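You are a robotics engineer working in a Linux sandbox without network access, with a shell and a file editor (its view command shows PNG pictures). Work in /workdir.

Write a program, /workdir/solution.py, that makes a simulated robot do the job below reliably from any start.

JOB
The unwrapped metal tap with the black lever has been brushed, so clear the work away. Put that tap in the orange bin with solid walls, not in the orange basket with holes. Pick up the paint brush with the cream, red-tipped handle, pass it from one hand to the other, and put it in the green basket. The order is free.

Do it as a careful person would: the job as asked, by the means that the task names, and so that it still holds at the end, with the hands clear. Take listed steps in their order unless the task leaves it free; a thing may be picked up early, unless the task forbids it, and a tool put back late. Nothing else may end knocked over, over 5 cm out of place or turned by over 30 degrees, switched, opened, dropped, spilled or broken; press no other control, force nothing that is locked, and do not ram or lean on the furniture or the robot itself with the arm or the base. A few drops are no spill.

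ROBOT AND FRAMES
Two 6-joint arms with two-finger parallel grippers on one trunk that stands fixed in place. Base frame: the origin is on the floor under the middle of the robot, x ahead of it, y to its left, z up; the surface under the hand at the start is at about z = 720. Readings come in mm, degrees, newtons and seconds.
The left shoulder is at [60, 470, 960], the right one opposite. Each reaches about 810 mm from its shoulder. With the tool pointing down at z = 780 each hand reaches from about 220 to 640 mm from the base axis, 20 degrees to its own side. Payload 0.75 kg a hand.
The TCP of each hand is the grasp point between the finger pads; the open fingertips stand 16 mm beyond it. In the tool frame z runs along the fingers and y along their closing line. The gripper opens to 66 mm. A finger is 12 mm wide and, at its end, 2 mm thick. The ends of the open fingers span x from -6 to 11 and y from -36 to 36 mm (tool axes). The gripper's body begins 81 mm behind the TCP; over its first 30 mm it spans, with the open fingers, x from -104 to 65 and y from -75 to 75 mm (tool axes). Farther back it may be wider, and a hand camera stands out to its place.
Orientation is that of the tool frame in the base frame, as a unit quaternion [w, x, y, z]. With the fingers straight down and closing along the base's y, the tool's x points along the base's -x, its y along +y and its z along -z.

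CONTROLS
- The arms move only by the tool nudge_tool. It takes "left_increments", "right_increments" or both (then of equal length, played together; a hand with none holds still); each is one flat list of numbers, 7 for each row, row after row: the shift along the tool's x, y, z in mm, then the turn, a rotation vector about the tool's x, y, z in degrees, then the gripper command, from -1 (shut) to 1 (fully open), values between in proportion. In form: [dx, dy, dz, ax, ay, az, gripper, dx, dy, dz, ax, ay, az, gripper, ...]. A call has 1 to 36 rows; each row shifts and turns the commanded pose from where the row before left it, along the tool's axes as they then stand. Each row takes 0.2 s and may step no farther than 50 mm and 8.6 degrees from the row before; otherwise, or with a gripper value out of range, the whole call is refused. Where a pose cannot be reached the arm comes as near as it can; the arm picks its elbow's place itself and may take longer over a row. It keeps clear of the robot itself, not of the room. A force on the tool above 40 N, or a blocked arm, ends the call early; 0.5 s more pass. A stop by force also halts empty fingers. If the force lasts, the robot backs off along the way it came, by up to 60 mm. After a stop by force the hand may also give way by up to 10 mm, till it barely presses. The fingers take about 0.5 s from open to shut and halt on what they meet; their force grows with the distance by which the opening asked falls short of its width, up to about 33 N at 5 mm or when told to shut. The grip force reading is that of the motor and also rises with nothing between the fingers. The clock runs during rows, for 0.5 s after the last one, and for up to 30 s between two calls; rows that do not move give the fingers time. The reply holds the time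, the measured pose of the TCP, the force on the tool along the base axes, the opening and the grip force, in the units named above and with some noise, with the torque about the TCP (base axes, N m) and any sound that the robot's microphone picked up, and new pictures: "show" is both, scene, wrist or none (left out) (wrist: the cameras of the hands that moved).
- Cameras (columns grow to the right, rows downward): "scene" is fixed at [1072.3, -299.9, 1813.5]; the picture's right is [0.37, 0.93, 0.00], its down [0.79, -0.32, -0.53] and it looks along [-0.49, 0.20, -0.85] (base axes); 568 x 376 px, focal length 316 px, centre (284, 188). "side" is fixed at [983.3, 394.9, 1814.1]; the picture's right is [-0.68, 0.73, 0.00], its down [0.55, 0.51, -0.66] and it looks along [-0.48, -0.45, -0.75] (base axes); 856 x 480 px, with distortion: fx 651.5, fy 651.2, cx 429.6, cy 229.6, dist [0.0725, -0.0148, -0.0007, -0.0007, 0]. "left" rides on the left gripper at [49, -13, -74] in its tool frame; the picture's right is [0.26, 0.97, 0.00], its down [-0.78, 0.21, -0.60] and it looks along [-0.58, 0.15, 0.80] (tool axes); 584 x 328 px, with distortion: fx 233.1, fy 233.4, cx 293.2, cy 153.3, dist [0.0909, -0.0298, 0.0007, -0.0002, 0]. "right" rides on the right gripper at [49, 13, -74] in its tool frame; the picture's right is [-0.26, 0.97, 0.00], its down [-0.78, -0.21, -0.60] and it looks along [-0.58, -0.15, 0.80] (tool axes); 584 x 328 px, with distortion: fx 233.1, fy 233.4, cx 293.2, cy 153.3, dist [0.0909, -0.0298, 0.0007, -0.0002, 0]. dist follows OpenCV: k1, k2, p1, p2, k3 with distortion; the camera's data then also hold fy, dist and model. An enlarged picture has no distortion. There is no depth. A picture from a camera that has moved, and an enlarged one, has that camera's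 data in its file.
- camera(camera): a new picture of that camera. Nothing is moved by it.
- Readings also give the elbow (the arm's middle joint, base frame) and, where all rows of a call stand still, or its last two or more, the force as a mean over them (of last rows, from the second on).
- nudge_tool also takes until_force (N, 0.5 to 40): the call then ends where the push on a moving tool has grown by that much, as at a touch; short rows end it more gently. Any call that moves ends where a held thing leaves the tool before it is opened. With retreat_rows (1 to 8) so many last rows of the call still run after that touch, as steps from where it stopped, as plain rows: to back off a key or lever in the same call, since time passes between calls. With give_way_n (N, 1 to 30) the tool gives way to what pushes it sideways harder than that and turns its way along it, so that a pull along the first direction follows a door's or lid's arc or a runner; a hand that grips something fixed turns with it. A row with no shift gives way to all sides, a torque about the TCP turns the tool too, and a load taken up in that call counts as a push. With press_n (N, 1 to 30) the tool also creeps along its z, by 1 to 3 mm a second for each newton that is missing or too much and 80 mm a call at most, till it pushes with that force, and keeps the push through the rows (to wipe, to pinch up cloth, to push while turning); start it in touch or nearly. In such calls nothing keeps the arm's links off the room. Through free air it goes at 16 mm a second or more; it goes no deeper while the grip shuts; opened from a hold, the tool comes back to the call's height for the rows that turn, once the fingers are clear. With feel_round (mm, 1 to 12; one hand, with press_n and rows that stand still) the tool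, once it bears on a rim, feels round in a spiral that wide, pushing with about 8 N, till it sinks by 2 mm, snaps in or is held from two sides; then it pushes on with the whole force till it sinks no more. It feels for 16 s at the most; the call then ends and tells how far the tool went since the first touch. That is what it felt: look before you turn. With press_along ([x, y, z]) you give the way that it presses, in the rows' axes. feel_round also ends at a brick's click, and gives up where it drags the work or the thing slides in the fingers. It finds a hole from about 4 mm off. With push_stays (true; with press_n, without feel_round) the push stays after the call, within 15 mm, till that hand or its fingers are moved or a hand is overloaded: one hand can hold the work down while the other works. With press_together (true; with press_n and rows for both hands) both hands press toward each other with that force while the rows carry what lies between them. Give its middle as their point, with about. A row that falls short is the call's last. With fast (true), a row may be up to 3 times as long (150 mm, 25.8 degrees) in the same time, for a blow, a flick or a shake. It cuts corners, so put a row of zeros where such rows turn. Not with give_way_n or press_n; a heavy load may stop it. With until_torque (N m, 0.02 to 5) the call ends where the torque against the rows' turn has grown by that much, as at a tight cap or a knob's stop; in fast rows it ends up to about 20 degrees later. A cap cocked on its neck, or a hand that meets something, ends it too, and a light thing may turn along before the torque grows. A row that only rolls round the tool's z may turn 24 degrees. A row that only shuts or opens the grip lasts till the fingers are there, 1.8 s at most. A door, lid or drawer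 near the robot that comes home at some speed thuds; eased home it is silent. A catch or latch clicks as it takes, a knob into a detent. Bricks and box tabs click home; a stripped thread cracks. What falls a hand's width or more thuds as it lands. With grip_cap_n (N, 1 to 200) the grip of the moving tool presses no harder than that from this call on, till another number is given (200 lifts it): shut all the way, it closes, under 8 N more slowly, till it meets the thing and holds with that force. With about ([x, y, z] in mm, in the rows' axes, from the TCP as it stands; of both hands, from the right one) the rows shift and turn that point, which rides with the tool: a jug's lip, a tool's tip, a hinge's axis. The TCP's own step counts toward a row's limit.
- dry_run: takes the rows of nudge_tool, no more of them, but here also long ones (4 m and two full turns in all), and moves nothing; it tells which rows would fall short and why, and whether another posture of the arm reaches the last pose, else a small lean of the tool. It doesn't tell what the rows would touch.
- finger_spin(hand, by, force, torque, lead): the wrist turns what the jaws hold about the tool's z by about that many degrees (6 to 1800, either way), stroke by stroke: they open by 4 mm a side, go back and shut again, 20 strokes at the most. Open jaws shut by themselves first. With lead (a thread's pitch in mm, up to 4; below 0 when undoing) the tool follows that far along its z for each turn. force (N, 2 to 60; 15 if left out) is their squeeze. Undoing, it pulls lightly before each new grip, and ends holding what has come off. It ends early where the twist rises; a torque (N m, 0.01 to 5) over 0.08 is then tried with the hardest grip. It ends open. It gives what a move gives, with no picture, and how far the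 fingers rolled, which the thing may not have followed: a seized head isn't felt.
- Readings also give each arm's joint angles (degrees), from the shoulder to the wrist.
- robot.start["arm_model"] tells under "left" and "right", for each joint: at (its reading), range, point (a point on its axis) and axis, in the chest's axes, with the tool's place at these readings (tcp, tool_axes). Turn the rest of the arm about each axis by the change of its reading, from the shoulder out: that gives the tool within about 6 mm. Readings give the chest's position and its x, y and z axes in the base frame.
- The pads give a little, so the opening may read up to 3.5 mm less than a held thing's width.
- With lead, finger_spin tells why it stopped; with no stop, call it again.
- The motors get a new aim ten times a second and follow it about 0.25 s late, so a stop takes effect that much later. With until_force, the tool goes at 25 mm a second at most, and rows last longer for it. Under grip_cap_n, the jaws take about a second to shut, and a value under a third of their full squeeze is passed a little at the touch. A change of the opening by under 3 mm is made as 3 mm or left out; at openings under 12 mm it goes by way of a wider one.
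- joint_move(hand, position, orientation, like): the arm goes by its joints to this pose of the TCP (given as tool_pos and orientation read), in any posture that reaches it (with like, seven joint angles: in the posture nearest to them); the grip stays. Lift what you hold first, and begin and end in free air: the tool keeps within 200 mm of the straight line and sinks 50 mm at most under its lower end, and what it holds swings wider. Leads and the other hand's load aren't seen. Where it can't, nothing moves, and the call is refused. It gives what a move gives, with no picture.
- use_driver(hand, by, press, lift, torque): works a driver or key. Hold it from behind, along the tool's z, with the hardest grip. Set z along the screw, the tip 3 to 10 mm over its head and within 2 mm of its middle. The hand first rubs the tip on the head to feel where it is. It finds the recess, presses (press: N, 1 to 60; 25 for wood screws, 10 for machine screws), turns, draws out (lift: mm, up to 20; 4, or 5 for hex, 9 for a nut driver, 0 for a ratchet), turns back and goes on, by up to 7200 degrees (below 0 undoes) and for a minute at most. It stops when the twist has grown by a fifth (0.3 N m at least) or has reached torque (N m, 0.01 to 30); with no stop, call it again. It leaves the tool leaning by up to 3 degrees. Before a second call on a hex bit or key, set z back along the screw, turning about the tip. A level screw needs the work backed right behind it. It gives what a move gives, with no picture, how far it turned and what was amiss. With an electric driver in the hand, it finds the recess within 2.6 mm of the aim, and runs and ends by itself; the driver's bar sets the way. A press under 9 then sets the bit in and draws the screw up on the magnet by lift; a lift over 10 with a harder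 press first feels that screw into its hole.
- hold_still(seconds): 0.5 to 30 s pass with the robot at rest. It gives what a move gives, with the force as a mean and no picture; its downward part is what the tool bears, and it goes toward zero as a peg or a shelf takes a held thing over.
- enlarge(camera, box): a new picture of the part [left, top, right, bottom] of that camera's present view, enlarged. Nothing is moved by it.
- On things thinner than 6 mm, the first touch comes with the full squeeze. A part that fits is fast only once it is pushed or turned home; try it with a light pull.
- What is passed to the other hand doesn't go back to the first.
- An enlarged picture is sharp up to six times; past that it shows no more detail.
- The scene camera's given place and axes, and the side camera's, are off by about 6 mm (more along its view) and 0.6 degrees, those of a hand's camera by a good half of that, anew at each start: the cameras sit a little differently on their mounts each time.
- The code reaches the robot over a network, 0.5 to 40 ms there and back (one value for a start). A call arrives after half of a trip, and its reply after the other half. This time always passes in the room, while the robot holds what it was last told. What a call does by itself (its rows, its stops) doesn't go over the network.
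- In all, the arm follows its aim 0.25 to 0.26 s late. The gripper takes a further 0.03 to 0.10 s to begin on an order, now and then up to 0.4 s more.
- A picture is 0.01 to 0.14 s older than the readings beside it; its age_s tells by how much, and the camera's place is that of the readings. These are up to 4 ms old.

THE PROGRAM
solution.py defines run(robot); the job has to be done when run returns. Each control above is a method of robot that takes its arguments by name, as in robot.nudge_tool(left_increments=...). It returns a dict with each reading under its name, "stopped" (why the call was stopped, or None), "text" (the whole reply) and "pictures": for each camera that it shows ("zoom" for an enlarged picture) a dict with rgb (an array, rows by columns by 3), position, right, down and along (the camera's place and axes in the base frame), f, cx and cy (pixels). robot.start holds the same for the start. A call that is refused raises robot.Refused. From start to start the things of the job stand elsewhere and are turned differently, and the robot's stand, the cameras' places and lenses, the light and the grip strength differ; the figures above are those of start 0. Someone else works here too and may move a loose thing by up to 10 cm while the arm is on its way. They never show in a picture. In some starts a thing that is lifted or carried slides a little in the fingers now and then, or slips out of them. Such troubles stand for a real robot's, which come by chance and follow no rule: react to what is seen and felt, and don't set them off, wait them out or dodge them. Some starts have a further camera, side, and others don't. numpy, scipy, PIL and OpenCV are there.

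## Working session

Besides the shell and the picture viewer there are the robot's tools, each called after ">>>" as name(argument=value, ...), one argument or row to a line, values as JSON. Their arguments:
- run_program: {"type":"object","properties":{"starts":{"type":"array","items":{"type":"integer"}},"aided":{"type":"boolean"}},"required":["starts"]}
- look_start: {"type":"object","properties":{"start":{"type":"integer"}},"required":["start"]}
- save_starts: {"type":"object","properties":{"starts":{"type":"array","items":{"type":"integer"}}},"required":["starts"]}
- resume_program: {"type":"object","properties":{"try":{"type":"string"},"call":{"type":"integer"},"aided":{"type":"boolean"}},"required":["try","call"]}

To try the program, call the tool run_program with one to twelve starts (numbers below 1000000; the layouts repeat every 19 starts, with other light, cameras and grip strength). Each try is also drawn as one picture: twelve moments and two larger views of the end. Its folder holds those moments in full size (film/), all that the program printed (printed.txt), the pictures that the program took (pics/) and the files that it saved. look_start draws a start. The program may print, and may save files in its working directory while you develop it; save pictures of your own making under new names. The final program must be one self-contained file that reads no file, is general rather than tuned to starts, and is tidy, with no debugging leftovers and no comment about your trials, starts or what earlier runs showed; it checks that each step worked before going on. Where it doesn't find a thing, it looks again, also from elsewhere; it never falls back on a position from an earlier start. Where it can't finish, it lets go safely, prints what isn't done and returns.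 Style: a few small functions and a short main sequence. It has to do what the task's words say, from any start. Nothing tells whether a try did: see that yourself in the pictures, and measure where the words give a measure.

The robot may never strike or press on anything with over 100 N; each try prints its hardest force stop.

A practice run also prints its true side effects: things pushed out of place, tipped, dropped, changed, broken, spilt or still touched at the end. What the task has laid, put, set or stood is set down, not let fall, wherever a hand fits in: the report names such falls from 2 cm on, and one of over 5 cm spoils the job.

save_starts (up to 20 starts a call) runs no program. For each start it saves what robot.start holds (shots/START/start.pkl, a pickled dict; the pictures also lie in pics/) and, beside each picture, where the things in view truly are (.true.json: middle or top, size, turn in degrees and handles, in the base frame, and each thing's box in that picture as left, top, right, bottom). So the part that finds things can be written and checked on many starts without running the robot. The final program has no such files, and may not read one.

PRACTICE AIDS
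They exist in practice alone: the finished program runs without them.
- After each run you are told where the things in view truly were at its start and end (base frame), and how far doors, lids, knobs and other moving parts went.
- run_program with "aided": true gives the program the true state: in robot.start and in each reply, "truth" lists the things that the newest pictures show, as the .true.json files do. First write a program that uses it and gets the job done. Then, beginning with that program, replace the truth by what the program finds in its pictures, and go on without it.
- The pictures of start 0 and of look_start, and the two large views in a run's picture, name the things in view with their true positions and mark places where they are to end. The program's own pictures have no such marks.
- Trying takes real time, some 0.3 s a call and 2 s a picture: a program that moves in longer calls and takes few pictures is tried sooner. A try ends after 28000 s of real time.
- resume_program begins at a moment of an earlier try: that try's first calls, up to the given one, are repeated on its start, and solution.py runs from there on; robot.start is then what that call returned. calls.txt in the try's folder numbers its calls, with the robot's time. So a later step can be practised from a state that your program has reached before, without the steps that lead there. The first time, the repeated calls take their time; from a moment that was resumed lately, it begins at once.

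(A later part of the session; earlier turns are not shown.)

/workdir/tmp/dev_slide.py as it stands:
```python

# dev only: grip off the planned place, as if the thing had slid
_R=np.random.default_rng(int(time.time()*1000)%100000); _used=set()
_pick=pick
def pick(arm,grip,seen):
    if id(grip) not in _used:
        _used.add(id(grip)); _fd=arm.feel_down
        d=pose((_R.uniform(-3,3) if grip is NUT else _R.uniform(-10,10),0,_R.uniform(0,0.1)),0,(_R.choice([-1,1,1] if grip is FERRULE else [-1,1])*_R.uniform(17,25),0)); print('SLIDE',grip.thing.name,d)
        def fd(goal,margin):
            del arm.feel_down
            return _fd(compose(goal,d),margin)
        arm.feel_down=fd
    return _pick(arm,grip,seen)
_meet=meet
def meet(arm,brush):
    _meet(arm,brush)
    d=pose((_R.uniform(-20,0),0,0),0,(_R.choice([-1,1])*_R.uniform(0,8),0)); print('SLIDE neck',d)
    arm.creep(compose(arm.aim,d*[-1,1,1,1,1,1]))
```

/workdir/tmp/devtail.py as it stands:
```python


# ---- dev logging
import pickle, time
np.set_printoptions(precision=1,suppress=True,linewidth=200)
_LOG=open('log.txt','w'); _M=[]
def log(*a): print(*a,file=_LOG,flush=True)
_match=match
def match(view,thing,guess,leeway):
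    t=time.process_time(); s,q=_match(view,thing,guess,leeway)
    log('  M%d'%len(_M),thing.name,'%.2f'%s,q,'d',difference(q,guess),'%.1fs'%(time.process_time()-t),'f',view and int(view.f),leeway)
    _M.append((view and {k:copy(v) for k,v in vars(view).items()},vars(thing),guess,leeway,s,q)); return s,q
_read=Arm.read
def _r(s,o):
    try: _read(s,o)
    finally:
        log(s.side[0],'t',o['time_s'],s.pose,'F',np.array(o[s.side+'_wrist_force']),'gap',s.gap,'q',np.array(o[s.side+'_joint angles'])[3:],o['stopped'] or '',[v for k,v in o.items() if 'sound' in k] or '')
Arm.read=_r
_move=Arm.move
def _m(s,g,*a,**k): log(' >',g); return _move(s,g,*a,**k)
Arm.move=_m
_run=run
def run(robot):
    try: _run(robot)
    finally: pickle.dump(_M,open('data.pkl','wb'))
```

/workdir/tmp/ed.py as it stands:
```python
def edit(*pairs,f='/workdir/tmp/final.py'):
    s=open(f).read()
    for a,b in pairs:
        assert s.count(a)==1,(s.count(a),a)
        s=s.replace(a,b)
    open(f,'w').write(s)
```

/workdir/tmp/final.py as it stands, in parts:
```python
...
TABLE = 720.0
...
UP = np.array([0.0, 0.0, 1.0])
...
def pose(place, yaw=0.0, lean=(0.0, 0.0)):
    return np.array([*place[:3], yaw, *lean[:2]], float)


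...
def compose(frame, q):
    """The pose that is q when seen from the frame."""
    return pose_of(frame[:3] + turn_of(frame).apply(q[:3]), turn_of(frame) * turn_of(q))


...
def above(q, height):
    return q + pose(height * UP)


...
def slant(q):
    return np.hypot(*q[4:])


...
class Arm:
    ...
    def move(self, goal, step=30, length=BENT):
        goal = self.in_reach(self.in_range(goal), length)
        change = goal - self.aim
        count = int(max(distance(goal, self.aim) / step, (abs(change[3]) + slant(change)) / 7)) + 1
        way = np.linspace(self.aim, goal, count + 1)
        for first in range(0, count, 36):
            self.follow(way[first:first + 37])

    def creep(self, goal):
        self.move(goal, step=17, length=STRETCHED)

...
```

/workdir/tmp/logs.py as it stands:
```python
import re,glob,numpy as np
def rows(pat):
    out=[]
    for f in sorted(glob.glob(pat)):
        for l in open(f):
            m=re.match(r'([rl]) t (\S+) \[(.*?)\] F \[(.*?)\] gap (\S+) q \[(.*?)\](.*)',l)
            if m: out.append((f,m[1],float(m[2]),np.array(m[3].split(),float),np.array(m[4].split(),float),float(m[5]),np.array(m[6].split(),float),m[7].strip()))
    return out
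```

>>> run_program(
  starts=[94,97,98,99,100,101],
)

```text
start 94: the program ran to its end; ended at 200 s after 142 calls; force stops 0; side effects: none; picture: runs/017_start94/film.png
truly, at the start (base frame, mm): black-lever tap middle [414.0, -274.0, 733.0], turned -128.0 degrees; parts bin middle [773.0, -334.0, 887.0], turned -93.0 degrees; paint brush middle [368.0, -126.0, 726.0], turned -175.0 degrees; plastic basket middle [388.0, 332.0, 769.0], turned -171.0 degrees
truly, at the end (base frame, mm): black-lever tap middle [745.0, -324.0, 851.0], turned -3.0 degrees; parts bin middle [771.0, -334.0, 887.0], turned -93.0 degrees; paint brush middle [389.0, 336.0, 729.0], turned 97.0 degrees; plastic basket middle [388.0, 332.0, 769.0], turned -171.0 degrees; ball valve middle [388.0, -460.0, 738.0], turned -90.0 degrees; ball valve handle middle [418.0, -460.0, 730.0], turned to 0.0 degrees (shut 0.0, open 90.0); hinge leaf middle [676.0, -314.0, 841.0], turned to -0.0 degrees (shut 0.0, open 175.0); butt hinge middle [697.0, -315.0, 840.0], turned -92.0 degrees; small bag of hinges middle [694.0, -326.0, 833.0]; tap flange middle [694.0, -365.0, 826.0], turned -88.0 degrees
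truly, parts that move: ball valve handle turns from 0 (shut) to 90 (open) degrees: 0 at the start, 0 to 0 on the way, 0 at the end; black-lever tap handle turns from 0 (shut) to 90 (open) degrees: 0 at the start, 0 to 0 on the way, 0 at the end; hinge leaf turns from 0 (shut) to 175 (open) degrees: -0 at the start, -0 to -0 on the way, -0 at the end; long-lever tap handle turns from 0 (shut) to 90 (open) degrees: 0 at the start, 0 to 0.2 on the way, 0.2 at the end; hinge leaf turns from 0 (shut) to 175 (open) degrees: -0 at the start, -0 to -0 on the way, -0 at the end; hinge leaf turns from 0 (shut) to 175 (open) degrees: -0 at the start, -0 to -0 on the way, -0 at the end
SLIDE tap [ -2.7   0.    0.    0.  -17.6   0. ]
SLIDE brush [  6.2   0.    0.    0.  -19.3   0. ]
SLIDE neck [-3.3  0.   0.   0.  -7.8  0. ]

start 97: the program ran to its end; ended at 190 s after 131 calls; force stops 0; side effects: none; picture: runs/017_start97/film.png
truly, at the start (base frame, mm): black-lever tap middle [369.0, -329.0, 733.0], turned 128.0 degrees; parts bin middle [773.0, -334.0, 887.0], turned -93.0 degrees; paint brush middle [418.0, -178.0, 726.0], turned -171.0 degrees; plastic basket middle [376.0, 228.0, 769.0], turned -169.0 degrees; black-lever tap handle middle [324.0, -342.0, 729.0], turned to 0.0 degrees (shut 0.0, open 90.0); ball valve middle [388.0, -460.0, 738.0], turned -90.0 degrees
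truly, at the end (base frame, mm): black-lever tap middle [741.0, -329.0, 852.0], turned 4.0 degrees; parts bin middle [774.0, -334.0, 887.0], turned -93.0 degrees; paint brush middle [380.0, 214.0, 729.0], turned 99.0 degrees; plastic basket middle [376.0, 227.0, 769.0], turned -169.0 degrees; ball valve middle [388.0, -460.0, 738.0], turned -90.0 degrees; ball valve handle middle [418.0, -460.0, 730.0], turned to 0.0 degrees (shut 0.0, open 90.0); hinge leaf middle [679.0, -312.0, 840.0], turned to -0.0 degrees (shut 0.0, open 175.0); tap flange middle [696.0, -365.0, 826.0], turned -89.0 degrees; butt hinge middle [700.0, -314.0, 840.0], turned -94.0 degrees; small bag of hinges middle [698.0, -325.0, 833.0]; butt hinge middle [701.0, -313.0, 836.0], turned -94.0 degrees; butt hinge middle [704.0, -313.0, 831.0], turned -94.0 degrees
truly, parts that move: black-lever tap handle turns from 0 (shut) to 90 (open) degrees: 0 at the start, 0 to 0 on the way, 0 at the end; ball valve handle turns from 0 (shut) to 90 (open) degrees: 0 at the start, 0 to 0 on the way, 0 at the end; hinge leaf turns from 0 (shut) to 175 (open) degrees: -0 at the start, -0 to -0 on the way, -0 at the end; long-lever tap handle turns from 0 (shut) to 90 (open) degrees: 0 at the start, 0 to 0.1 on the way, 0.1 at the end; hinge leaf turns from 0 (shut) to 175 (open) degrees: -0 at the start, -0 to -0 on the way, -0 at the end; hinge leaf turns from 0 (shut) to 175 (open) degrees: 0 at the start, 0 to 0 on the way, 0 at the end; valve box lid turns from 0 (shut) to 170 (open) degrees: -0 at the start, -0 to -0 on the way, -0 at the end
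SLIDE tap [  1.5   0.    0.1   0.  -17.9   0. ]
SLIDE brush [ 1.5  0.   0.1  0.  23.6  0. ]
SLIDE neck [-6.2  0.   0.   0.   4.8  0. ]

start 98: the program ran to its end; ended at 214 s after 139 calls; force stops 0; side effects: spare basket was pushed out of place; picture: runs/017_start98/film.png
truly, at the start (base frame, mm): black-lever tap middle [467.0, -320.0, 733.0], turned -153.0 degrees; parts bin middle [773.0, -385.0, 887.0], turned -93.0 degrees; paint brush middle [358.0, -146.0, 726.0], turned 44.0 degrees; plastic basket middle [354.0, 178.0, 769.0], turned 3.0 degrees; black-lever tap handle middle [471.0, -366.0, 729.0], turned to 0.0 degrees (shut 0.0, open 90.0)
truly, at the end (base frame, mm): black-lever tap middle [751.0, -374.0, 849.0], turned 1.0 degrees; parts bin middle [773.0, -385.0, 887.0], turned -93.0 degrees; paint brush middle [351.0, 303.0, 729.0], turned 86.0 degrees; plastic basket middle [344.0, 317.0, 769.0], turned 3.0 degrees; ball valve middle [388.0, -510.0, 738.0], turned -90.0 degrees; ball valve handle middle [418.0, -510.0, 730.0], turned to 0.0 degrees (shut 0.0, open 90.0); hinge leaf middle [679.0, -364.0, 840.0], turned to -0.0 degrees (shut 0.0, open 175.0); butt hinge middle [700.0, -365.0, 840.0], turned -93.0 degrees; small bag of hinges middle [697.0, -372.0, 833.0]; sleeved lime-handled tap middle [709.0, -251.0, 888.0], turned 177.0 degrees; soap dish middle [673.0, -182.0, 863.0], turned -88.0 degrees; butt hinge middle [706.0, -364.0, 824.0], turned -91.0 degrees
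truly, parts that move: black-lever tap handle turns from 0 (shut) to 90 (open) degrees: 0 at the start, 0 to 0.1 on the way, 0.1 at the end; ball valve handle turns from 0 (shut) to 90 (open) degrees: 0 at the start, 0 to 0 on the way, 0 at the end; hinge leaf turns from 0 (shut) to 175 (open) degrees: -0 at the start, -0 to -0 on the way, -0 at the end; long-lever tap handle turns from 0 (shut) to 90 (open) degrees: 0 at the start, 0 to 0.7 on the way, 0.7 at the end; hinge leaf turns from 0 (shut) to 175 (open) degrees: -0 at the start, -0 to -0 on the way, -0 at the end; hinge leaf turns from 0 (shut) to 175 (open) degrees: -0 at the start, -0 to -0 on the way, -0 at the end; hinge leaf turns from 0 (shut) to 175 (open) degrees: 2.5 at the start, 2.5 to 2.5 on the way, 2.5 at the end; valve box lid turns from 0 (shut) to 170 (open) degrees: -0 at the start, -0 to -0 on the way, -0 at the end
SLIDE tap [ -2.3   0.    0.1   0.  -19.7   0. ]
SLIDE brush [-4.2  0.   0.   0.  21.6  0. ]
SLIDE neck [-16.3   0.    0.    0.    3.2   0. ]
Trouble: the green basket has been moved

start 99: the program ran to its end; ended at 195 s after 141 calls; force stops 0; side effects: none; picture: runs/017_start99/film.png
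truly, at the start (base frame, mm): black-lever tap middle [458.0, -342.0, 733.0], turned -140.0 degrees; parts bin middle [773.0, -384.0, 887.0], turned -93.0 degrees; paint brush middle [427.0, -79.0, 726.0], turned 151.0 degrees; plastic basket middle [381.0, 336.0, 769.0], turned 176.0 degrees
truly, at the end (base frame, mm): black-lever tap middle [747.0, -378.0, 851.0], turned -5.0 degrees; parts bin middle [774.0, -384.0, 887.0], turned -93.0 degrees; paint brush middle [376.0, 320.0, 729.0], turned 81.0 degrees; plastic basket middle [381.0, 333.0, 769.0], turned 176.0 degrees; ball valve middle [388.0, -510.0, 738.0], turned -90.0 degrees; ball valve handle middle [418.0, -510.0, 730.0], turned to 0.0 degrees (shut 0.0, open 90.0); hinge leaf middle [681.0, -362.0, 842.0], turned to -0.0 degrees (shut 0.0, open 175.0); small bag of hinges middle [697.0, -375.0, 833.0]; butt hinge middle [701.0, -363.0, 839.0], turned -94.0 degrees; sleeved lime-handled tap middle [709.0, -251.0, 887.0], turned 178.0 degrees; butt hinge middle [702.0, -364.0, 835.0], turned -94.0 degrees; tap flange middle [697.0, -415.0, 826.0], turned -88.0 degrees; soap dish middle [673.0, -182.0, 863.0], turned -87.0 degrees; butt hinge middle [705.0, -363.0, 831.0], turned -94.0 degrees; butt hinge middle [706.0, -363.0, 824.0], turned -92.0 degrees
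truly, parts that move: black-lever tap handle turns from 0 (shut) to 90 (open) degrees: 0 at the start, 0 to 0.3 on the way, 0.3 at the end; ball valve handle turns from 0 (shut) to 90 (open) degrees: 0 at the start, 0 to 0 on the way, 0 at the end; hinge leaf turns from 0 (shut) to 175 (open) degrees: -0 at the start, -0 to -0 on the way, -0 at the end; long-lever tap handle turns from 0 (shut) to 90 (open) degrees: 0 at the start, 0 to 0.1 on the way, 0.1 at the end; hinge leaf turns from 0 (shut) to 175 (open) degrees: -0 at the start, -0 to -0 on the way, -0 at the end; hinge leaf turns from 0 (shut) to 175 (open) degrees: -0 at the start, -0 to -0 on the way, -0 at the end; valve box lid turns from 0 (shut) to 170 (open) degrees: -0 at the start, -0 to -0 on the way, -0 at the end
SLIDE tap [  0.8   0.    0.1   0.  -22.2   0. ]
SLIDE brush [ -1.5   0.    0.    0.  -21.    0. ]
SLIDE neck [-8.7  0.   0.   0.   3.2  0. ]

start 100: the program ran to its end; ended at 236 s after 168 calls; force stops 0; side effects: none; picture: runs/017_start100/film.png
truly, at the start (base frame, mm): black-lever tap middle [372.0, -316.0, 733.0], turned 16.0 degrees; parts bin middle [773.0, -335.0, 887.0], turned -93.0 degrees; paint brush middle [419.0, -28.0, 726.0], turned 60.0 degrees; plastic basket middle [391.0, 373.0, 769.0], turned -166.0 degrees; black-lever tap handle middle [377.0, -270.0, 729.0], turned to 0.0 degrees (shut 0.0, open 90.0)
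truly, at the end (base frame, mm): black-lever tap middle [749.0, -325.0, 850.0], turned -2.0 degrees; parts bin middle [774.0, -334.0, 887.0], turned -93.0 degrees; paint brush middle [380.0, 373.0, 729.0], turned 104.0 degrees; plastic basket middle [391.0, 373.0, 769.0], turned -166.0 degrees; ball valve middle [388.0, -460.0, 738.0], turned -90.0 degrees; ball valve handle middle [418.0, -460.0, 730.0], turned to 0.0 degrees (shut 0.0, open 90.0); hinge leaf middle [679.0, -314.0, 841.0], turned to -0.0 degrees (shut 0.0, open 175.0); small bag of hinges middle [696.0, -325.0, 834.0]; butt hinge middle [700.0, -315.0, 840.0], turned -92.0 degrees; tap flange middle [697.0, -365.0, 826.0], turned -88.0 degrees
truly, parts that move: black-lever tap handle turns from 0 (shut) to 90 (open) degrees: 0 at the start, 0 to 0 on the way, 0 at the end; ball valve handle turns from 0 (shut) to 90 (open) degrees: 0 at the start, 0 to 0 on the way, 0 at the end; hinge leaf turns from 0 (shut) to 175 (open) degrees: -0 at the start, -0 to -0 on the way, -0 at the end; long-lever tap handle turns from 0 (shut) to 90 (open) degrees: 0 at the start, 0 to 0.1 on the way, 0.1 at the end; hinge leaf turns from 0 (shut) to 175 (open) degrees: -0 at the start, -0 to -0 on the way, -0 at the end; hinge leaf turns from 0 (shut) to 175 (open) degrees: 0.5 at the start, 0.5 to 0.5 on the way, 0.5 at the end; valve box lid turns from 0 (shut) to 170 (open) degrees: -0 at the start, -0 to -0 on the way, -0 at the end
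SLIDE tap [ 0.   0.   0.   0.  17.6  0. ]
SLIDE brush [  8.4   0.    0.    0.  -22.1   0. ]
Trouble: the right fingers shut to 0 mm, not on the brush
SLIDE neck [-14.8   0.    0.    0.    3.3   0. ]

start 101: the program ran to its end; ended at 239 s after 169 calls; force stops 0; side effects: none; picture: runs/017_start101/film.png
truly, at the start (base frame, mm): black-lever tap middle [459.0, -223.0, 733.0], turned -41.0 degrees; parts bin middle [773.0, -335.0, 887.0], turned -93.0 degrees; paint brush middle [375.0, -78.0, 726.0], turned 30.0 degrees; plastic basket middle [400.0, 252.0, 769.0], turned -2.0 degrees
truly, at the end (base frame, mm): black-lever tap middle [749.0, -326.0, 850.0], turned 9.0 degrees; parts bin middle [774.0, -334.0, 887.0], turned -93.0 degrees; paint brush middle [399.0, 257.0, 729.0], turned 91.0 degrees; plastic basket middle [400.0, 252.0, 769.0], turned -2.0 degrees; ball valve middle [388.0, -460.0, 738.0], turned -90.0 degrees; ball valve handle middle [418.0, -460.0, 730.0], turned to 0.0 degrees (shut 0.0, open 90.0); hinge leaf middle [679.0, -313.0, 841.0], turned to -0.0 degrees (shut 0.0, open 175.0); butt hinge middle [700.0, -314.0, 839.0], turned -93.0 degrees; small bag of hinges middle [697.0, -326.0, 833.0]; tap flange middle [697.0, -365.0, 825.0], turned -87.0 degrees; butt hinge middle [701.0, -314.0, 835.0], turned -93.0 degrees; butt hinge middle [703.0, -314.0, 832.0], turned -93.0 degrees
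truly, parts that move: ball valve handle turns from 0 (shut) to 90 (open) degrees: 0 at the start, 0 to 0 on the way, 0 at the end; black-lever tap handle turns from 0 (shut) to 90 (open) degrees: 0 at the start, 0 to 0 on the way, 0 at the end; hinge leaf turns from 0 (shut) to 175 (open) degrees: -0 at the start, -0 to -0 on the way, -0 at the end; long-lever tap handle turns from 0 (shut) to 90 (open) degrees: 0 at the start, 0 to 0.2 on the way, 0.2 at the end; hinge leaf turns from 0 (shut) to 175 (open) degrees: -0 at the start, -0 to -0 on the way, -0 at the end; hinge leaf turns from 0 (shut) to 175 (open) degrees: 3.3 at the start, 3.3 to 3.3 on the way, 3.3 at the end; valve box lid turns from 0 (shut) to 170 (open) degrees: -0 at the start, -0 to -0 on the way, -0 at the end
SLIDE tap [ -2.8   0.    0.1   0.  -18.1   0. ]
SLIDE brush [  4.7   0.    0.    0.  -22.2   0. ]
Trouble: the right fingers shut to 0 mm, not on the brush
SLIDE neck [-4.8  0.   0.   0.   5.6  0. ]
```

```bash
cd /workdir/runs; grep -A62 -m1 "M[0-9]* brush" 017_start98/log.txt | cut -c1-140 | grep -v "^ >" ; grep "basket" 017_start98/log.txt | cut -c1-130
```

```text
  M15 brush 1.23 [ 342.9 -146.7  712.1   46.1   -0.8   -1.6] d [-62.1 -46.7 -13.9  46.1  -0.8  -1.6] 2.1s f 872 (155, 125, 15, 180, 8)
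r t 110.2 [ 412.  -108.7  868.4 -126.1   -0.6   -0.7] F [-12.9 -14.   -1.1] gap 66.0 q [ 73.4   0.   71.4 171.8]  
r t 111.2 [ 412.2 -108.3  868.  -126.3   -0.6   -0.7] F [-13.8 -13.7  -0.9] gap 66.0 q [ 73.3   0.   71.4 171.9]  
  M16 brush 1.33 [  70.2  -28.2 -145.6  168.3    2.    -2.8] d [ 0.7  4.8 11.4 -4.1  2.9 -2.9] 1.2s f 329 (66, 66, 25, 25, 20)
r t 114.2 [ 392.6 -118.5  777.8 -125.4   -0.4   -0.3] F [2.8 2.2 4.2] gap 66.0 q [ 84.7   0.   55.2 171.9]  
r t 115.2 [ 392.5 -118.5  777.3 -125.4   -0.3   -0.2] F [3.3 3.1 4.7] gap 66.0 q [ 84.8   0.   55.1 171.9]  
  M17 brush 1.40 [ 49.6 -14.8 -51.5 167.    1.6  -2.4] d [ 5.  -3.2  7.4 -0.4  1.9 -2.6] 1.4s f 289 (22, 22, 14, 12, 12)
r t 124.5 [ 389.7 -118.5  767.3  107.9  -11.5  -10.4] F [-13.6 -14.    3.8] gap 58.0 q [ 67.3   1.2  77.1 -62.1]  
r t 128.4 [ 391.2 -117.6  763.2  218.3  -16.8  -15. ] F [-10.9 -12.8   4.6] gap 58.0 q [  56.2    1.6   88.4 -172.7]  
r t 129.3 [ 392.9 -116.   756.4  218.5  -16.3  -14.4] F [-3.2 -3.6  4.4] gap 58.0 q [  56.2    1.7   87.1 -173. ]  
r t 130.0 [ 394.3 -114.9  744.4  218.5  -15.8  -13.9] F [2.4 3.  4.1] gap 58.0 q [  56.2    1.6   85.2 -173. ]  
r t 130.8 [ 394.  -115.3  742.1  218.5  -15.8  -13.9] F [-0.1 -0.3  7.3] gap 58.0 q [  56.2    1.6   85.  -173. ]  
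r t 131.5 [ 394.1 -115.2  742.   218.9  -15.8  -13.9] F [0.8 0.8 9.6] gap 57.6 q [  56.2    1.6   85.  -173.2]  
r t 132.2 [ 394.1 -115.2  742.   218.9  -15.8  -13.9] F [2.  2.3 5.8] gap 57.6 q [  56.2    1.6   85.  -173.3]  
r t 133.6 [ 393.6 -114.9  741.7  218.9  -15.7  -14. ] F [0.1 1.1 4.5] gap 41.6 q [  56.2    1.7   85.  -173.3]  
r t 134.9 [ 393.7 -115.   741.7  218.9  -15.8  -13.9] F [-12.2 -12.2   7. ] gap 34.4 q [  56.2    1.6   85.  -173.2]  
r t 136.6 [ 390.1 -119.3  806.3  218.8  -17.6  -16. ] F [-0.9 -1.2 -7.3] gap 34.4 q [  54.9    1.6   94.5 -173. ]  
r t 141.6 [ 395.8 -123.4  848.2   90.3   -1.9   -2. ] F [13.9 15.  -3.7] gap 34.4 q [ 80.   -0.1  68.1 -44.4]  
r t 144.7 [398.2 -89.5 915.1  89.7  -0.4  88.7] F [-3.2 -1.   4.3] gap 34.4 q [ 112.   113.2   74.1 -149.5]  
r t 145.8 [398.3 -89.5 915.5  89.4  -0.1  88.9] F [-2.8 -1.9  5.1] gap 34.4 q [ 112.   113.4   74.3 -149.6]  
  M18 brush 1.13 [  45.8    1.8  -28.1 -177.8  -20.6   -4.9] d [ -1.7   1.6 -17.9   2.1 -20.4  -5.1] 1.1s f 243 (30, 10, 15, 12, 28)
l t 150.1 [ 398.7  135.1 1003.8  -89.6   -0.6    0.5] F [-15.   15.3  -8.9] gap 66.0 q [ 66.1   0.1  90.1 -45. ]  
l t 153.4 [405.   49.2 946.  -97.2  -7.6 -84.6] F [-4.4  2.8  3.9] gap 66.0 q [ 102.   105.9   68.  -139.5]  
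l t 154.4 [405.2  49.1 946.  -97.2  -7.5 -84.9] F [-5.6  2.5  5.1] gap 66.0 q [ 102.   106.1   68.2 -139.6]  
  M19 brush 1.20 [ 31.8  16.2 -84.8 171.4  30.   -8.5] d [ 8.  13.8 23.5 -8.1  3.6 -9.6] 1.1s f 241 (60, 70, 45, 20, 24)
l t 156.9 [ 413.5    9.1  977.  -102.9   -7.5  -85.9] F [-12.8  11.1   3.1] gap 66.0 q [  93.8  106.7   64.  -138.9]  
l t 157.9 [ 413.7    8.9  977.3 -102.9   -7.2  -85.9] F [-14.1  10.5   3. ] gap 66.0 q [  93.7  106.7   64.  -138.9]  
  M20 brush 1.30 [  -4.7    1.9  -51.7 -178.9   30.6    9.7] d [-1.4 -0.4 -3.5  1.4  5.4  6.2] 1.0s f 243 (20, 20, 15, 10, 15)
l t 160.3 [ 412.2  -34.8  970.7 -103.3   -7.5  -85.6] F [-11.6  11.4   2.6] gap 66.0 q [  86.3  108.    59.6 -137. ]  
l t 161.4 [ 412.5  -35.6  970.8 -103.1   -7.3  -85.4] F [-13.4  12.2   2.6] gap 66.0 q [  86.   107.8   59.3 -136.6]  
  M21 brush 1.11 [  -4.5   -3.3   -7.  -179.1   31.8    6.8] d [-3.7 -3.3 -0.1  0.9  6.1  3.2] 1.1s f 241 (20, 20, 15, 10, 15)
l t 163.2 [ 411.2  -35.9  978.8 -103.3   -8.3  -87.7] F [-4.4  3.3  0.4] gap 66.0 q [  86.   109.6   61.1 -137.1]  
l t 164.8 [ 410.6  -36.4  980.6 -103.3   -8.3  -88.1] F [-2.9  2.9 -0.6] gap 16.4 q [  86.   110.    61.3 -137.3]  
r t 166.1 [399.2 -90.  915.5  89.2   0.2  89. ] F [-2.7  0.5  5.1] gap 56.4 q [ 112.   113.6   74.4 -149.6]  
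l t 167.2 [ 410.6  -36.4  980.6 -103.3   -8.3  -88.1] F [-3.6  2.6  1.1] gap 16.4 q [  86.   110.    61.3 -137.3]  
r t 168.7 [ 398.  -158.7  904.5   87.7    0.1   88.9] F [ 10.3   4.1 -10.8] gap 56.4 q [ 118.5  106.    80.6 -151.7]  
r t 170.2 [ 399.3 -159.   982.6   87.7   -0.    89.1] F [ 0.7 -0.7 -9. ] gap 56.4 q [ 118.8  103.6   77.8 -139.5]  
r t 171.6 [ 398.9 -159.2  983.3   87.7   -0.    89.1] F [ 1.5 -0.2 -9.2] gap 66.0 q [ 118.8  103.6   77.7 -139.4]  
r t 174.3 [ 331.2 -379.7 1068.7    0.1   -2.1   -0.5] F [ 1.8  0.1 -8. ] gap 66.0 q [102.    0.2  92.7  18.1]  
l t 177.9 [357.9 179.5 923.7 -89.7  -1.5   1.2] F [ 6.8 -5.8  0.8] gap 16.0 q [ 94.5   0.2  70.9 -45.6]  
  M22 green basket 0.55 [358.3 149.1 831.5 -87.1   0.2  -0.6] d [-3.2 -4.2 -0.1 -1.3 -0.1 -0.2] 2.1s f 1108 (8, 8, 3, 2, 1)
  M23 green basket 0.85 [350.8 283.1 831.1 -86.    0.5  -0.5] d [-10.7 129.8  -0.5  -0.2   0.1   0. ] 2.1s f 1108 (110, 110, 3, 35, 1)
l t 183.5 [359.5 178.6 980.  -89.8  -1.9   1.9] F [-1.   2.1 -9.8] gap 16.0 q [ 86.4  -0.1  81.8 -45.6]  
  M11 green basket 1.14 [365.6 146.1 834.5 -85.8  -0.3   0.2] d [ -34.4 -143.9   15.5    4.2   -0.3    0.2] 2.3s f 923 (130, 160, 
  M12 green basket 1.18 [ 135.    -9.7 -222.9   -4.6    3.2   -5.2] d [-20.8 -36.1  -0.4  -4.1   2.5  -6.1] 2.4s f 248 (132, 132, 
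  M13 green basket 1.23 [ 162.8    3.7 -212.     0.     4.2   -4. ] d [ 12.4 -22.5   6.4   0.    3.1  -5.4] 2.4s f 248 (132, 132, 
  M14 green basket 1.23 [361.5 153.3 831.6 -85.8   0.4  -0.5] d [ 11.8 -21.8   3.1   3.9   0.4  -0.5] 1.5s f 1464 (45, 45, 5, 8, 2
  M22 green basket 0.55 [358.3 149.1 831.5 -87.1   0.2  -0.6] d [-3.2 -4.2 -0.1 -1.3 -0.1 -0.2] 2.1s f 1108 (8, 8, 3, 2, 1)
  M23 green basket 0.85 [350.8 283.1 831.1 -86.    0.5  -0.5] d [-10.7 129.8  -0.5  -0.2   0.1   0. ] 2.1s f 1108 (110, 110, 3, 35
  M24 green basket 1.08 [351.3 290.4 832.4 -86.4   0.6   0.3] d [ 0.6  7.4  1.3 -0.4  0.1  0.7] 2.2s f 1237 (8, 8, 3, 2, 1)
  M27 green basket 1.13 [350.4 289.6 831.2 -86.2   0.5  -0.4] d [-0.4  6.5  0.1 -0.2  0.   0. ] 1.6s f 1237 (8, 8, 3, 2, 1)
```

View /workdir/runs/017_start98/film.png

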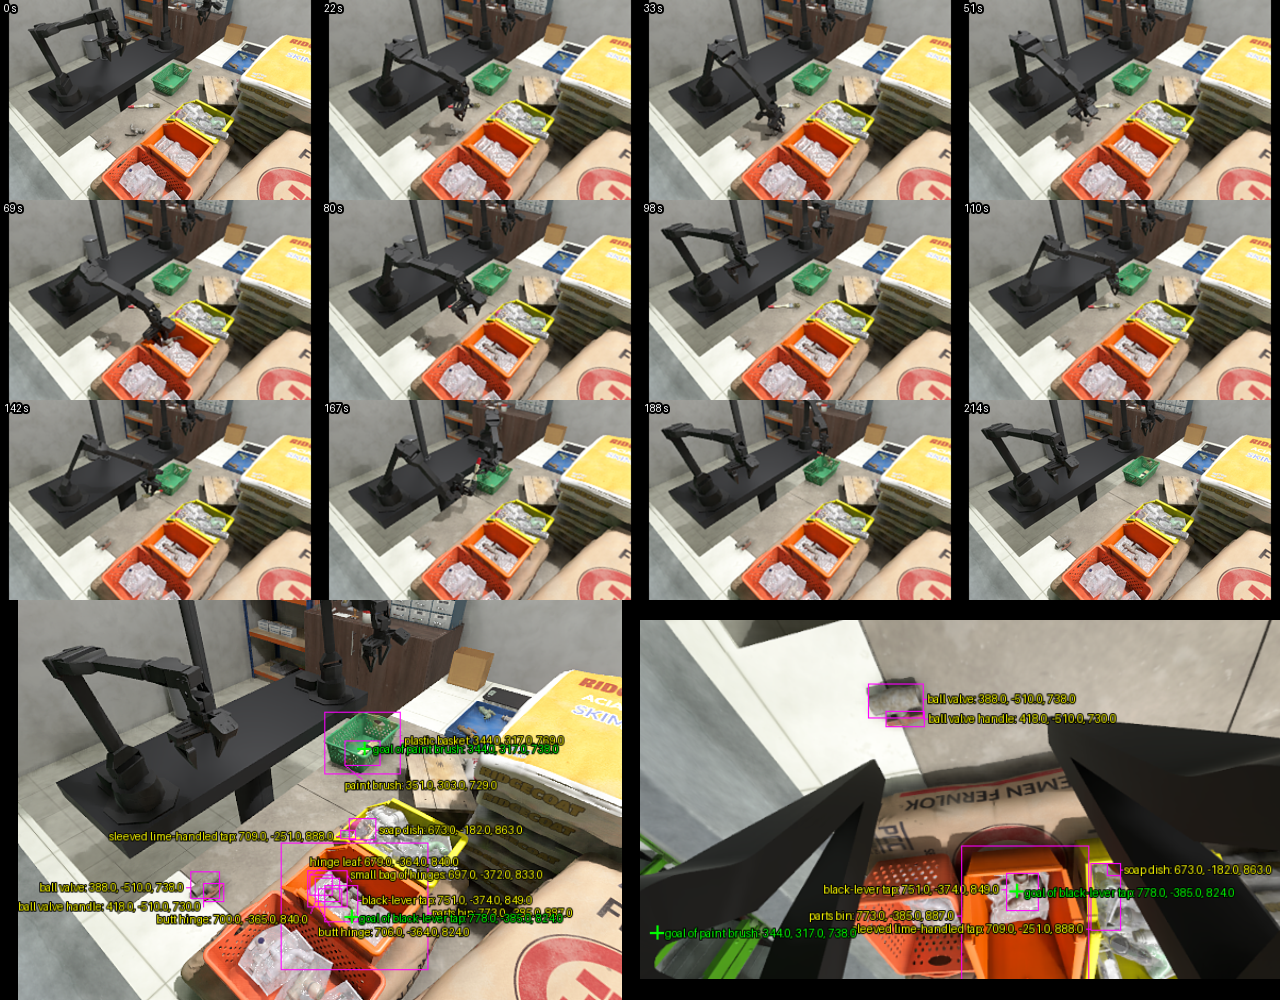

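```bash
cd /workdir/tmp; cat > e25.py <<'EOF'
from ed import edit
edit(
('''        if slant(self.aim) > 60 and self.aim[2] < TABLE + 260:
            self.creep(compose(self.aim, pose(70 * UP)))
        if self.aim[2] < TABLE + 260:
            goal = above(self.aim, TABLE + 280 - self.aim[2])
''','''        if self.aim[2] < TABLE + 295:
            goal = self.aim
            if slant(goal) > 55:
                goal = compose(goal, pose(85 * UP))
                self.creep(goal)
            goal = above(goal, max(TABLE + 305 - goal[2], 0))
'''),
('arm.creep(above(arm.aim, 90))','arm.creep(above(arm.aim, 135))'),
('giver.move(pose((400, -120, TABLE + 150), 90))','giver.move(pose((400, -140, TABLE + 180), 90))'),
('arm.move(pose((430, goal[1], max(arm.aim[2], TABLE + 140)), goal[3]))','arm.move(pose((430, goal[1], arm.aim[2]), goal[3]))'),
('arm.move(above(target.pose, 110))','arm.move(above(target.pose, 160))'),
)
EOF
python3 e25.py; grep -n "def withdraw" -A18 final.py
```

```text
478:    def withdraw(self):
479-        """Leave the work: an empty hand opens, a level hand draws back, and the hand rises."""
480-        if not self.load and min(self.gap, self.opening) < 35:
481-            self.let_go()
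482-        if self.aim[2] < TABLE + 295:
483-            goal = self.aim
484-            if slant(goal) > 55:
485-                goal = compose(goal, pose(85 * UP))
486-                self.creep(goal)
487-            goal = above(goal, max(TABLE + 305 - goal[2], 0))
488-            while self.stretch(goal) > BENT:
489-                goal = goal - pose(heading(self.bearing(goal)))
490-            self.move(goal, step=20)
491-        if not self.load and self.gap < OPEN - 3:
492-            self.set_fingers(OPEN)
493-
494-    def park(self):
495-        """Go high and to the side, clear of the work and of the cameras' view."""
496-        if self.aim is not self.home:
```

```bash
cd /workdir/tmp; cat > e26.py <<'EOF'
from ed import edit
edit(
('''        if self.aim[2] < TABLE + 295:
            goal = self.aim
            if slant(goal) > 55:
                goal = compose(goal, pose(85 * UP))
                self.creep(goal)
            goal = above(goal, max(TABLE + 305 - goal[2], 0))
''','''        if slant(self.aim) > 55:
            self.creep(compose(self.aim, pose(80 * UP)))
        if self.aim[2] < TABLE + 295:
            goal = above(self.aim, TABLE + 305 - self.aim[2])
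'''),
)
EOF
python3 e26.py; sed -i 's/\[-1,1,1\] if grip is FERRULE/[1] if grip is FERRULE/' dev_slide.py; cat final.py devtail.py dev_slide.py > ../solution.py
```

```text
(no output)
```

>>> run_program(
  starts=[98,117],
)

```text
start 98: the program ran to its end; ended at 212 s after 142 calls; force stops 0; side effects: none; picture: runs/018_start98/film.png
truly, at the start (base frame, mm): black-lever tap middle [467.0, -320.0, 733.0], turned -153.0 degrees; parts bin middle [773.0, -385.0, 887.0], turned -93.0 degrees; paint brush middle [358.0, -146.0, 726.0], turned 44.0 degrees; plastic basket middle [354.0, 178.0, 769.0], turned 3.0 degrees; black-lever tap handle middle [471.0, -366.0, 729.0], turned to 0.0 degrees (shut 0.0, open 90.0)
truly, at the end (base frame, mm): black-lever tap middle [751.0, -374.0, 849.0], turned -5.0 degrees; parts bin middle [773.0, -385.0, 887.0], turned -93.0 degrees; paint brush middle [351.0, 167.0, 729.0], turned 90.0 degrees; plastic basket middle [353.0, 181.0, 769.0], turned 3.0 degrees; ball valve middle [388.0, -510.0, 738.0], turned -90.0 degrees; ball valve handle middle [418.0, -510.0, 730.0], turned to 0.0 degrees (shut 0.0, open 90.0); hinge leaf middle [678.0, -362.0, 842.0], turned to -0.0 degrees (shut 0.0, open 175.0); small bag of hinges middle [695.0, -373.0, 834.0]; butt hinge middle [699.0, -363.0, 839.0], turned -93.0 degrees; sleeved lime-handled tap middle [709.0, -251.0, 888.0], turned 177.0 degrees; soap dish middle [673.0, -181.0, 863.0], turned -88.0 degrees
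truly, parts that move: black-lever tap handle turns from 0 (shut) to 90 (open) degrees: 0 at the start, 0 to 0 on the way, 0 at the end; ball valve handle turns from 0 (shut) to 90 (open) degrees: 0 at the start, 0 to 0 on the way, 0 at the end; hinge leaf turns from 0 (shut) to 175 (open) degrees: -0 at the start, -0 to -0 on the way, -0 at the end; long-lever tap handle turns from 0 (shut) to 90 (open) degrees: 0 at the start, 0 to 0.7 on the way, 0.7 at the end; hinge leaf turns from 0 (shut) to 175 (open) degrees: -0 at the start, -0 to -0 on the way, -0 at the end; hinge leaf turns from 0 (shut) to 175 (open) degrees: 3.9 at the start, 3.9 to 3.9 on the way, 3.9 at the end; hinge leaf turns from 0 (shut) to 175 (open) degrees: 3.3 at the start, 3.3 to 3.3 on the way, 3.3 at the end; valve box lid turns from 0 (shut) to 170 (open) degrees: -0 at the start, -0 to -0 on the way, -0 at the end
SLIDE tap [  2.6   0.    0.    0.  -21.9   0. ]
SLIDE brush [-4.1  0.   0.1  0.  24.2  0. ]
SLIDE neck [-12.6   0.    0.    0.    7.1   0. ]

start 117: the program ran to its end; ended at 181 s after 127 calls; force stops 0; side effects: none; picture: runs/018_start117/film.png
truly, at the start (base frame, mm): black-lever tap middle [467.0, -320.0, 733.0], turned -153.0 degrees; parts bin middle [773.0, -384.0, 887.0], turned -93.0 degrees; paint brush middle [358.0, -146.0, 726.0], turned 44.0 degrees; plastic basket middle [354.0, 178.0, 769.0], turned 3.0 degrees; black-lever tap handle middle [471.0, -366.0, 729.0], turned to 0.0 degrees (shut 0.0, open 90.0); ball valve middle [388.0, -510.0, 738.0], turned -90.0 degrees; sleeved lime-handled tap middle [709.0, -251.0, 888.0], turned 177.0 degrees; ball valve handle middle [418.0, -510.0, 730.0], turned to 0.0 degrees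 (shut 0.0, open 90.0)
truly, at the end (base frame, mm): black-lever tap middle [737.0, -375.0, 853.0], turned -6.0 degrees; parts bin middle [768.0, -384.0, 887.0], turned -93.0 degrees; paint brush middle [357.0, 165.0, 729.0], turned 89.0 degrees; plastic basket middle [354.0, 178.0, 769.0], turned 3.0 degrees; ball valve middle [388.0, -510.0, 738.0], turned -90.0 degrees; ball valve handle middle [418.0, -510.0, 730.0], turned to 0.0 degrees (shut 0.0, open 90.0); hinge leaf middle [676.0, -363.0, 839.0], turned to -0.0 degrees (shut 0.0, open 175.0); sleeved lime-handled tap middle [699.0, -252.0, 887.0], turned 180.0 degrees; butt hinge middle [697.0, -364.0, 840.0], turned -92.0 degrees; soap dish middle [662.0, -184.0, 863.0], turned -85.0 degrees; small bag of hinges middle [696.0, -375.0, 833.0]; butt hinge middle [700.0, -364.0, 837.0], turned -92.0 degrees; tap flange middle [694.0, -414.0, 825.0], turned -89.0 degrees; butt hinge middle [703.0, -364.0, 831.0], turned -92.0 degrees; butt hinge middle [705.0, -364.0, 824.0], turned -90.0 degrees; sleeved brass tap middle [696.0, -182.0, 895.0], turned 89.0 degrees
truly, parts that move: black-lever tap handle turns from 0 (shut) to 90 (open) degrees: 0 at the start, 0 to 0.1 on the way, 0.1 at the end; ball valve handle turns from 0 (shut) to 90 (open) degrees: 0 at the start, 0 to 0 on the way, 0 at the end; hinge leaf turns from 0 (shut) to 175 (open) degrees: -0 at the start, -0 to -0 on the way, -0 at the end; long-lever tap handle turns from 0 (shut) to 90 (open) degrees: 0.1 at the start, 0.1 to 0.1 on the way, 0.1 at the end; hinge leaf turns from 0 (shut) to 175 (open) degrees: -0 at the start, -0 to -0 on the way, -0 at the end; hinge leaf turns from 0 (shut) to 175 (open) degrees: -0 at the start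, -0 to -0 on the way, -0 at the end; hinge leaf turns from 0 (shut) to 175 (open) degrees: 2.2 at the start, 2.2 to 2.2 on the way, 2.2 at the end; valve box lid turns from 0 (shut) to 170 (open) degrees: -0 at the start, -0 to -0 on the way, -0 at the end
SLIDE tap [ 2.2  0.   0.1  0.  19.8  0. ]
SLIDE brush [ 2.3  0.   0.   0.  17.1  0. ]
SLIDE neck [-5.5  0.   0.   0.  -2.8  0. ]
```

```bash
cd /workdir/runs; awk '/^r t/ {gsub(/\[ */,"[ "); if ($5>600) print}' 018_start117/log.txt | cut -c1-140; echo; cd ../tmp; cat > v36.py <<'EOF'
from logs import *
import collections
R=rows('../runs/01[3-8]_*/log.txt'); B=collections.defaultdict(list)
for r in R:
    if r[1]=='r' and r[3][0]>640 and r[3][2]<900: B[r[0]].append(r)
for f,l in B.items():
    k=int(np.argmin([r[3][2] for r in l])); print(f[8:24],l[k][3],'Fz max %.0f'%max(r[4][2] for r in l))
EOF
python3 v36.py
```

```text
r t 48.8 [ 697.5 -370.6  978.5   -4.1   36.8    0.1] F [ -22.9  -4.2  -5.8] gap 25.1 q [ 57.7 -8.3 49.3 18.3]  
r t 51.7 [ 697.5 -369.6  901.    -4.2   23.5   -1.9] F [ -29.5  -5.5  -3.9] gap 25.1 q [ 43.9 -6.9 63.2 17. ]  
r t 52.4 [ 701.4 -370.2  900.4   -4.2   24.2   -2. ] F [ -27.5  -4.7  -3.2] gap 25.1 q [ 43.  -7.1 62.8 16.8]  
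r t 53.1 [ 704.2 -371.2  888.7   -4.    25.3   -1.7] F [ 11.   2.3  2. ] gap 25.1 q [ 45.4 -7.1 59.3 16.8]  
r t 53.9 [ 704.6 -372.2  887.    -4.1   25.5   -1.7] F [ 9.1 2.4 3.2] gap 25.1 q [ 45.7 -7.1 58.7 16.8]  
r t 54.6 [ 704.  -372.   883.4   -4.    25.4   -1.6] F [ 9.5 1.7 3.2] gap 25.1 q [ 46.4 -7.1 58.2 16.9]  
r t 55.3 [ 704.  -371.9  881.4   -4.    25.5   -1.6] F [ 9.  2.  3.3] gap 25.1 q [ 46.8 -7.1 57.6 17. ]  
r t 56.1 [ 704.7 -372.1  881.    -4.1   25.6   -1.6] F [ 7.7 1.4 4.2] gap 25.1 q [ 47.  -7.2 57.2 17.2]  
r t 56.8 [ 704.5 -372.7  878.7   -4.4   25.7   -1.8] F [ 6.6 0.9 4.5] gap 25.1 q [ 47.5 -7.5 56.7 17.6]  
r t 57.5 [ 704.6 -373.   876.6   -4.4   25.8   -1.8] F [ 6.6 1.  4.4] gap 25.1 q [ 47.9 -7.6 56.2 17.7]  
r t 58.3 [ 704.7 -372.7  874.1   -4.5   25.9   -1.8] F [ 4.4 1.3 4.1] gap 25.1 q [ 48.4 -7.6 55.6 17.8]  
r t 59.0 [ 704.7 -372.8  871.1   -4.5   26.1   -1.8] F [ 4.4 1.5 4.6] gap 25.1 q [ 48.5 -7.7 55.2 17.8]  
r t 59.7 [ 704.9 -372.7  868.4   -4.5   25.9   -1.8] F [ 4.9 0.5 4.9] gap 25.1 q [ 48.6 -7.7 54.9 17.9]  
r t 60.5 [ 705.3 -372.7  865.7   -4.5   26.1   -1.7] F [ 5.7 0.6 6.6] gap 25.1 q [ 48.9 -7.7 54.4 18. ]  
r t 61.2 [ 706.1 -372.5  864.5   -4.7   26.4   -1.7] F [ 14.8  1.6  8.4] gap 25.1 q [ 49.3 -7.8 53.6 18.3]  
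r t 62.0 [ 705.9 -372.5  864.4   -4.7   26.4   -1.7] F [ 1.1 0.4 4.6] gap 25.1 q [ 49.2 -7.7 53.7 18.4]  
r t 63.8 [ 706.1 -372.1  864.8   -4.9   26.4   -1.5] F [ 6.4 2.2 1.6] gap 47.1 q [ 49.2 -7.6 53.7 18.5]  
r t 66.1 [ 648.2 -383.6  991.6   -4.7   23.9   -2.4] F [ 2.8  0.2 -7.4] gap 47.1 q [ 56.8 -7.1 66.5 16.7]  
r t 67.4 [ 647.3 -383.2  992.4   -4.5   23.8   -2.3] F [ 3.9 -0.1 -6.3] gap 66.0 q [ 56.8 -7.1 66.8 16.5]  
r t 68.5 [ 625.5 -357.2  983.6   -4.3   17.8    2.1] F [ 3.3  1.6 -2. ] gap 66.0 q [ 57.1 -1.5 71.5 16.3]  
r t 69.5 [ 625.  -356.4  983.7   -4.2   17.6    2.5] F [ 2.6 -0.1 -3.9] gap 66.0 q [ 57.1 -1.3 71.7 16.2]  
r t 74.4 [ 616.8 -358.4  993.    -4.3   16.5    2. ] F [ 1.   0.5 -7.5] gap 66.0 q [ 57.  -1.3 74.  16.2]  

013_start1003/lo [ 701.9 -317.3  860.4   -7.3   24.9   -3. ] Fz max 8
013_start123457/ [ 704.6 -320.2  859.5   -5.5   26.1   -1.7] Fz max 11
013_start15002/l [ 704.3 -326.3  858.3   -3.3   26.3   -1.1] Fz max 8
013_start250001/ [ 700.9 -316.6  862.3   -6.8   24.3   -2.9] Fz max 4
013_start2517/lo [ 705.5 -321.5  858.2   -3.8   26.3   -1.1] Fz max 8
013_start33333/l [ 702.9 -325.4  857.9   -5.1   26.2   -1.9] Fz max 11
013_start404040/ [ 703.9 -325.3  880.2   -5.3   24.6   -2.3] Fz max 5
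013_start60817/l [ 702.1 -269.7  882.7   -6.4   28.7   -1.5] Fz max 4
013_start655361/ [ 704.6 -321.3  868.    -3.8   25.3   -2. ] Fz max 7
013_start7741/lo [ 704.6 -328.5  854.9   -4.5   26.7   -1.9] Fz max 12
013_start777215/ [ 7.063e+02 -3.177e+02  8.671e+02 -2.500e+00  2.550e+01 -7.000e-01] Fz max 9
013_start901234/ [ 706.4 -321.3  860.    -5.8   26.5   -1.9] Fz max 12
014_start84/log. [ 704.8 -324.9  856.4   -3.8   26.6   -1.3] Fz max 8
014_start85/log. [ 702.2 -322.9  857.8   -3.4   25.3   -1.3] Fz max 7
014_start86/log. [ 702.6 -320.   866.1   -4.9   25.6   -1.7] Fz max 8
014_start87/log. [ 702.  -326.6  858.4   -3.8   25.5   -1.3] Fz max 13
014_start88/log. [ 7.084e+02 -2.825e+02  8.543e+02 -3.400e+00  2.950e+01 -3.000e-01] Fz max 10
014_start89/log. [ 707.7 -321.9  871.    -4.    25.6   -1.9] Fz max 10
014_start90/log. [ 704.  -322.8  859.8   -5.3   26.    -1.8] Fz max 8
014_start91/log. [ 703.9 -325.5  853.5   -8.4   26.1   -3.5] Fz max 8
015_start90/log. [ 706.  -324.   860.2   -5.4   26.    -1.5] Fz max 9
015_start98/log. [ 702.9 -375.3  857.2   -4.5   26.3   -1.8] Fz max 7
016_start92/log. [ 704.1 -322.2  862.9   -3.1   25.9   -1.2] Fz max 6
016_start93/log. [ 701.4 -291.4  855.6   -6.7   27.    -2.3] Fz max 10
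016_start94/log. [ 704.3 -319.5  863.6   -6.8   25.6   -2.6] Fz max 7
016_start95/log. [ 704.3 -331.6  859.5   -2.6   26.6   -1.1] Fz max 10
016_start96/log. [ 702.3 -322.4  869.7   -2.8   24.2   -1.8] Fz max 5
016_start97/log. [ 702.4 -325.1  864.9   -5.3   25.5   -1.6] Fz max 6
017_start100/log [ 705.3 -323.3  857.6   -5.7   26.6   -1.5] Fz max 10
017_start101/log [ 704.4 -321.   862.9   -6.1   25.7   -2.2] Fz max 9
017_start94/log. [ 702.8 -317.1  862.2   -7.1   25.2   -2.7] Fz max 6
017_start97/log. [ 701.3 -325.1  864.    -4.8   25.    -2. ] Fz max 5
017_start98/log. [ 703.  -374.9  855.8   -5.1   26.2   -1.6] Fz max 10
017_start99/log. [ 706.4 -373.4  860.3   -2.8   26.4   -0.9] Fz max 10
018_start117/log [ 705.9 -372.5  864.4   -4.7   26.4   -1.7] Fz max 8
018_start98/log. [ 701.5 -376.4  856.5   -4.7   25.8   -2. ] Fz max 9
```

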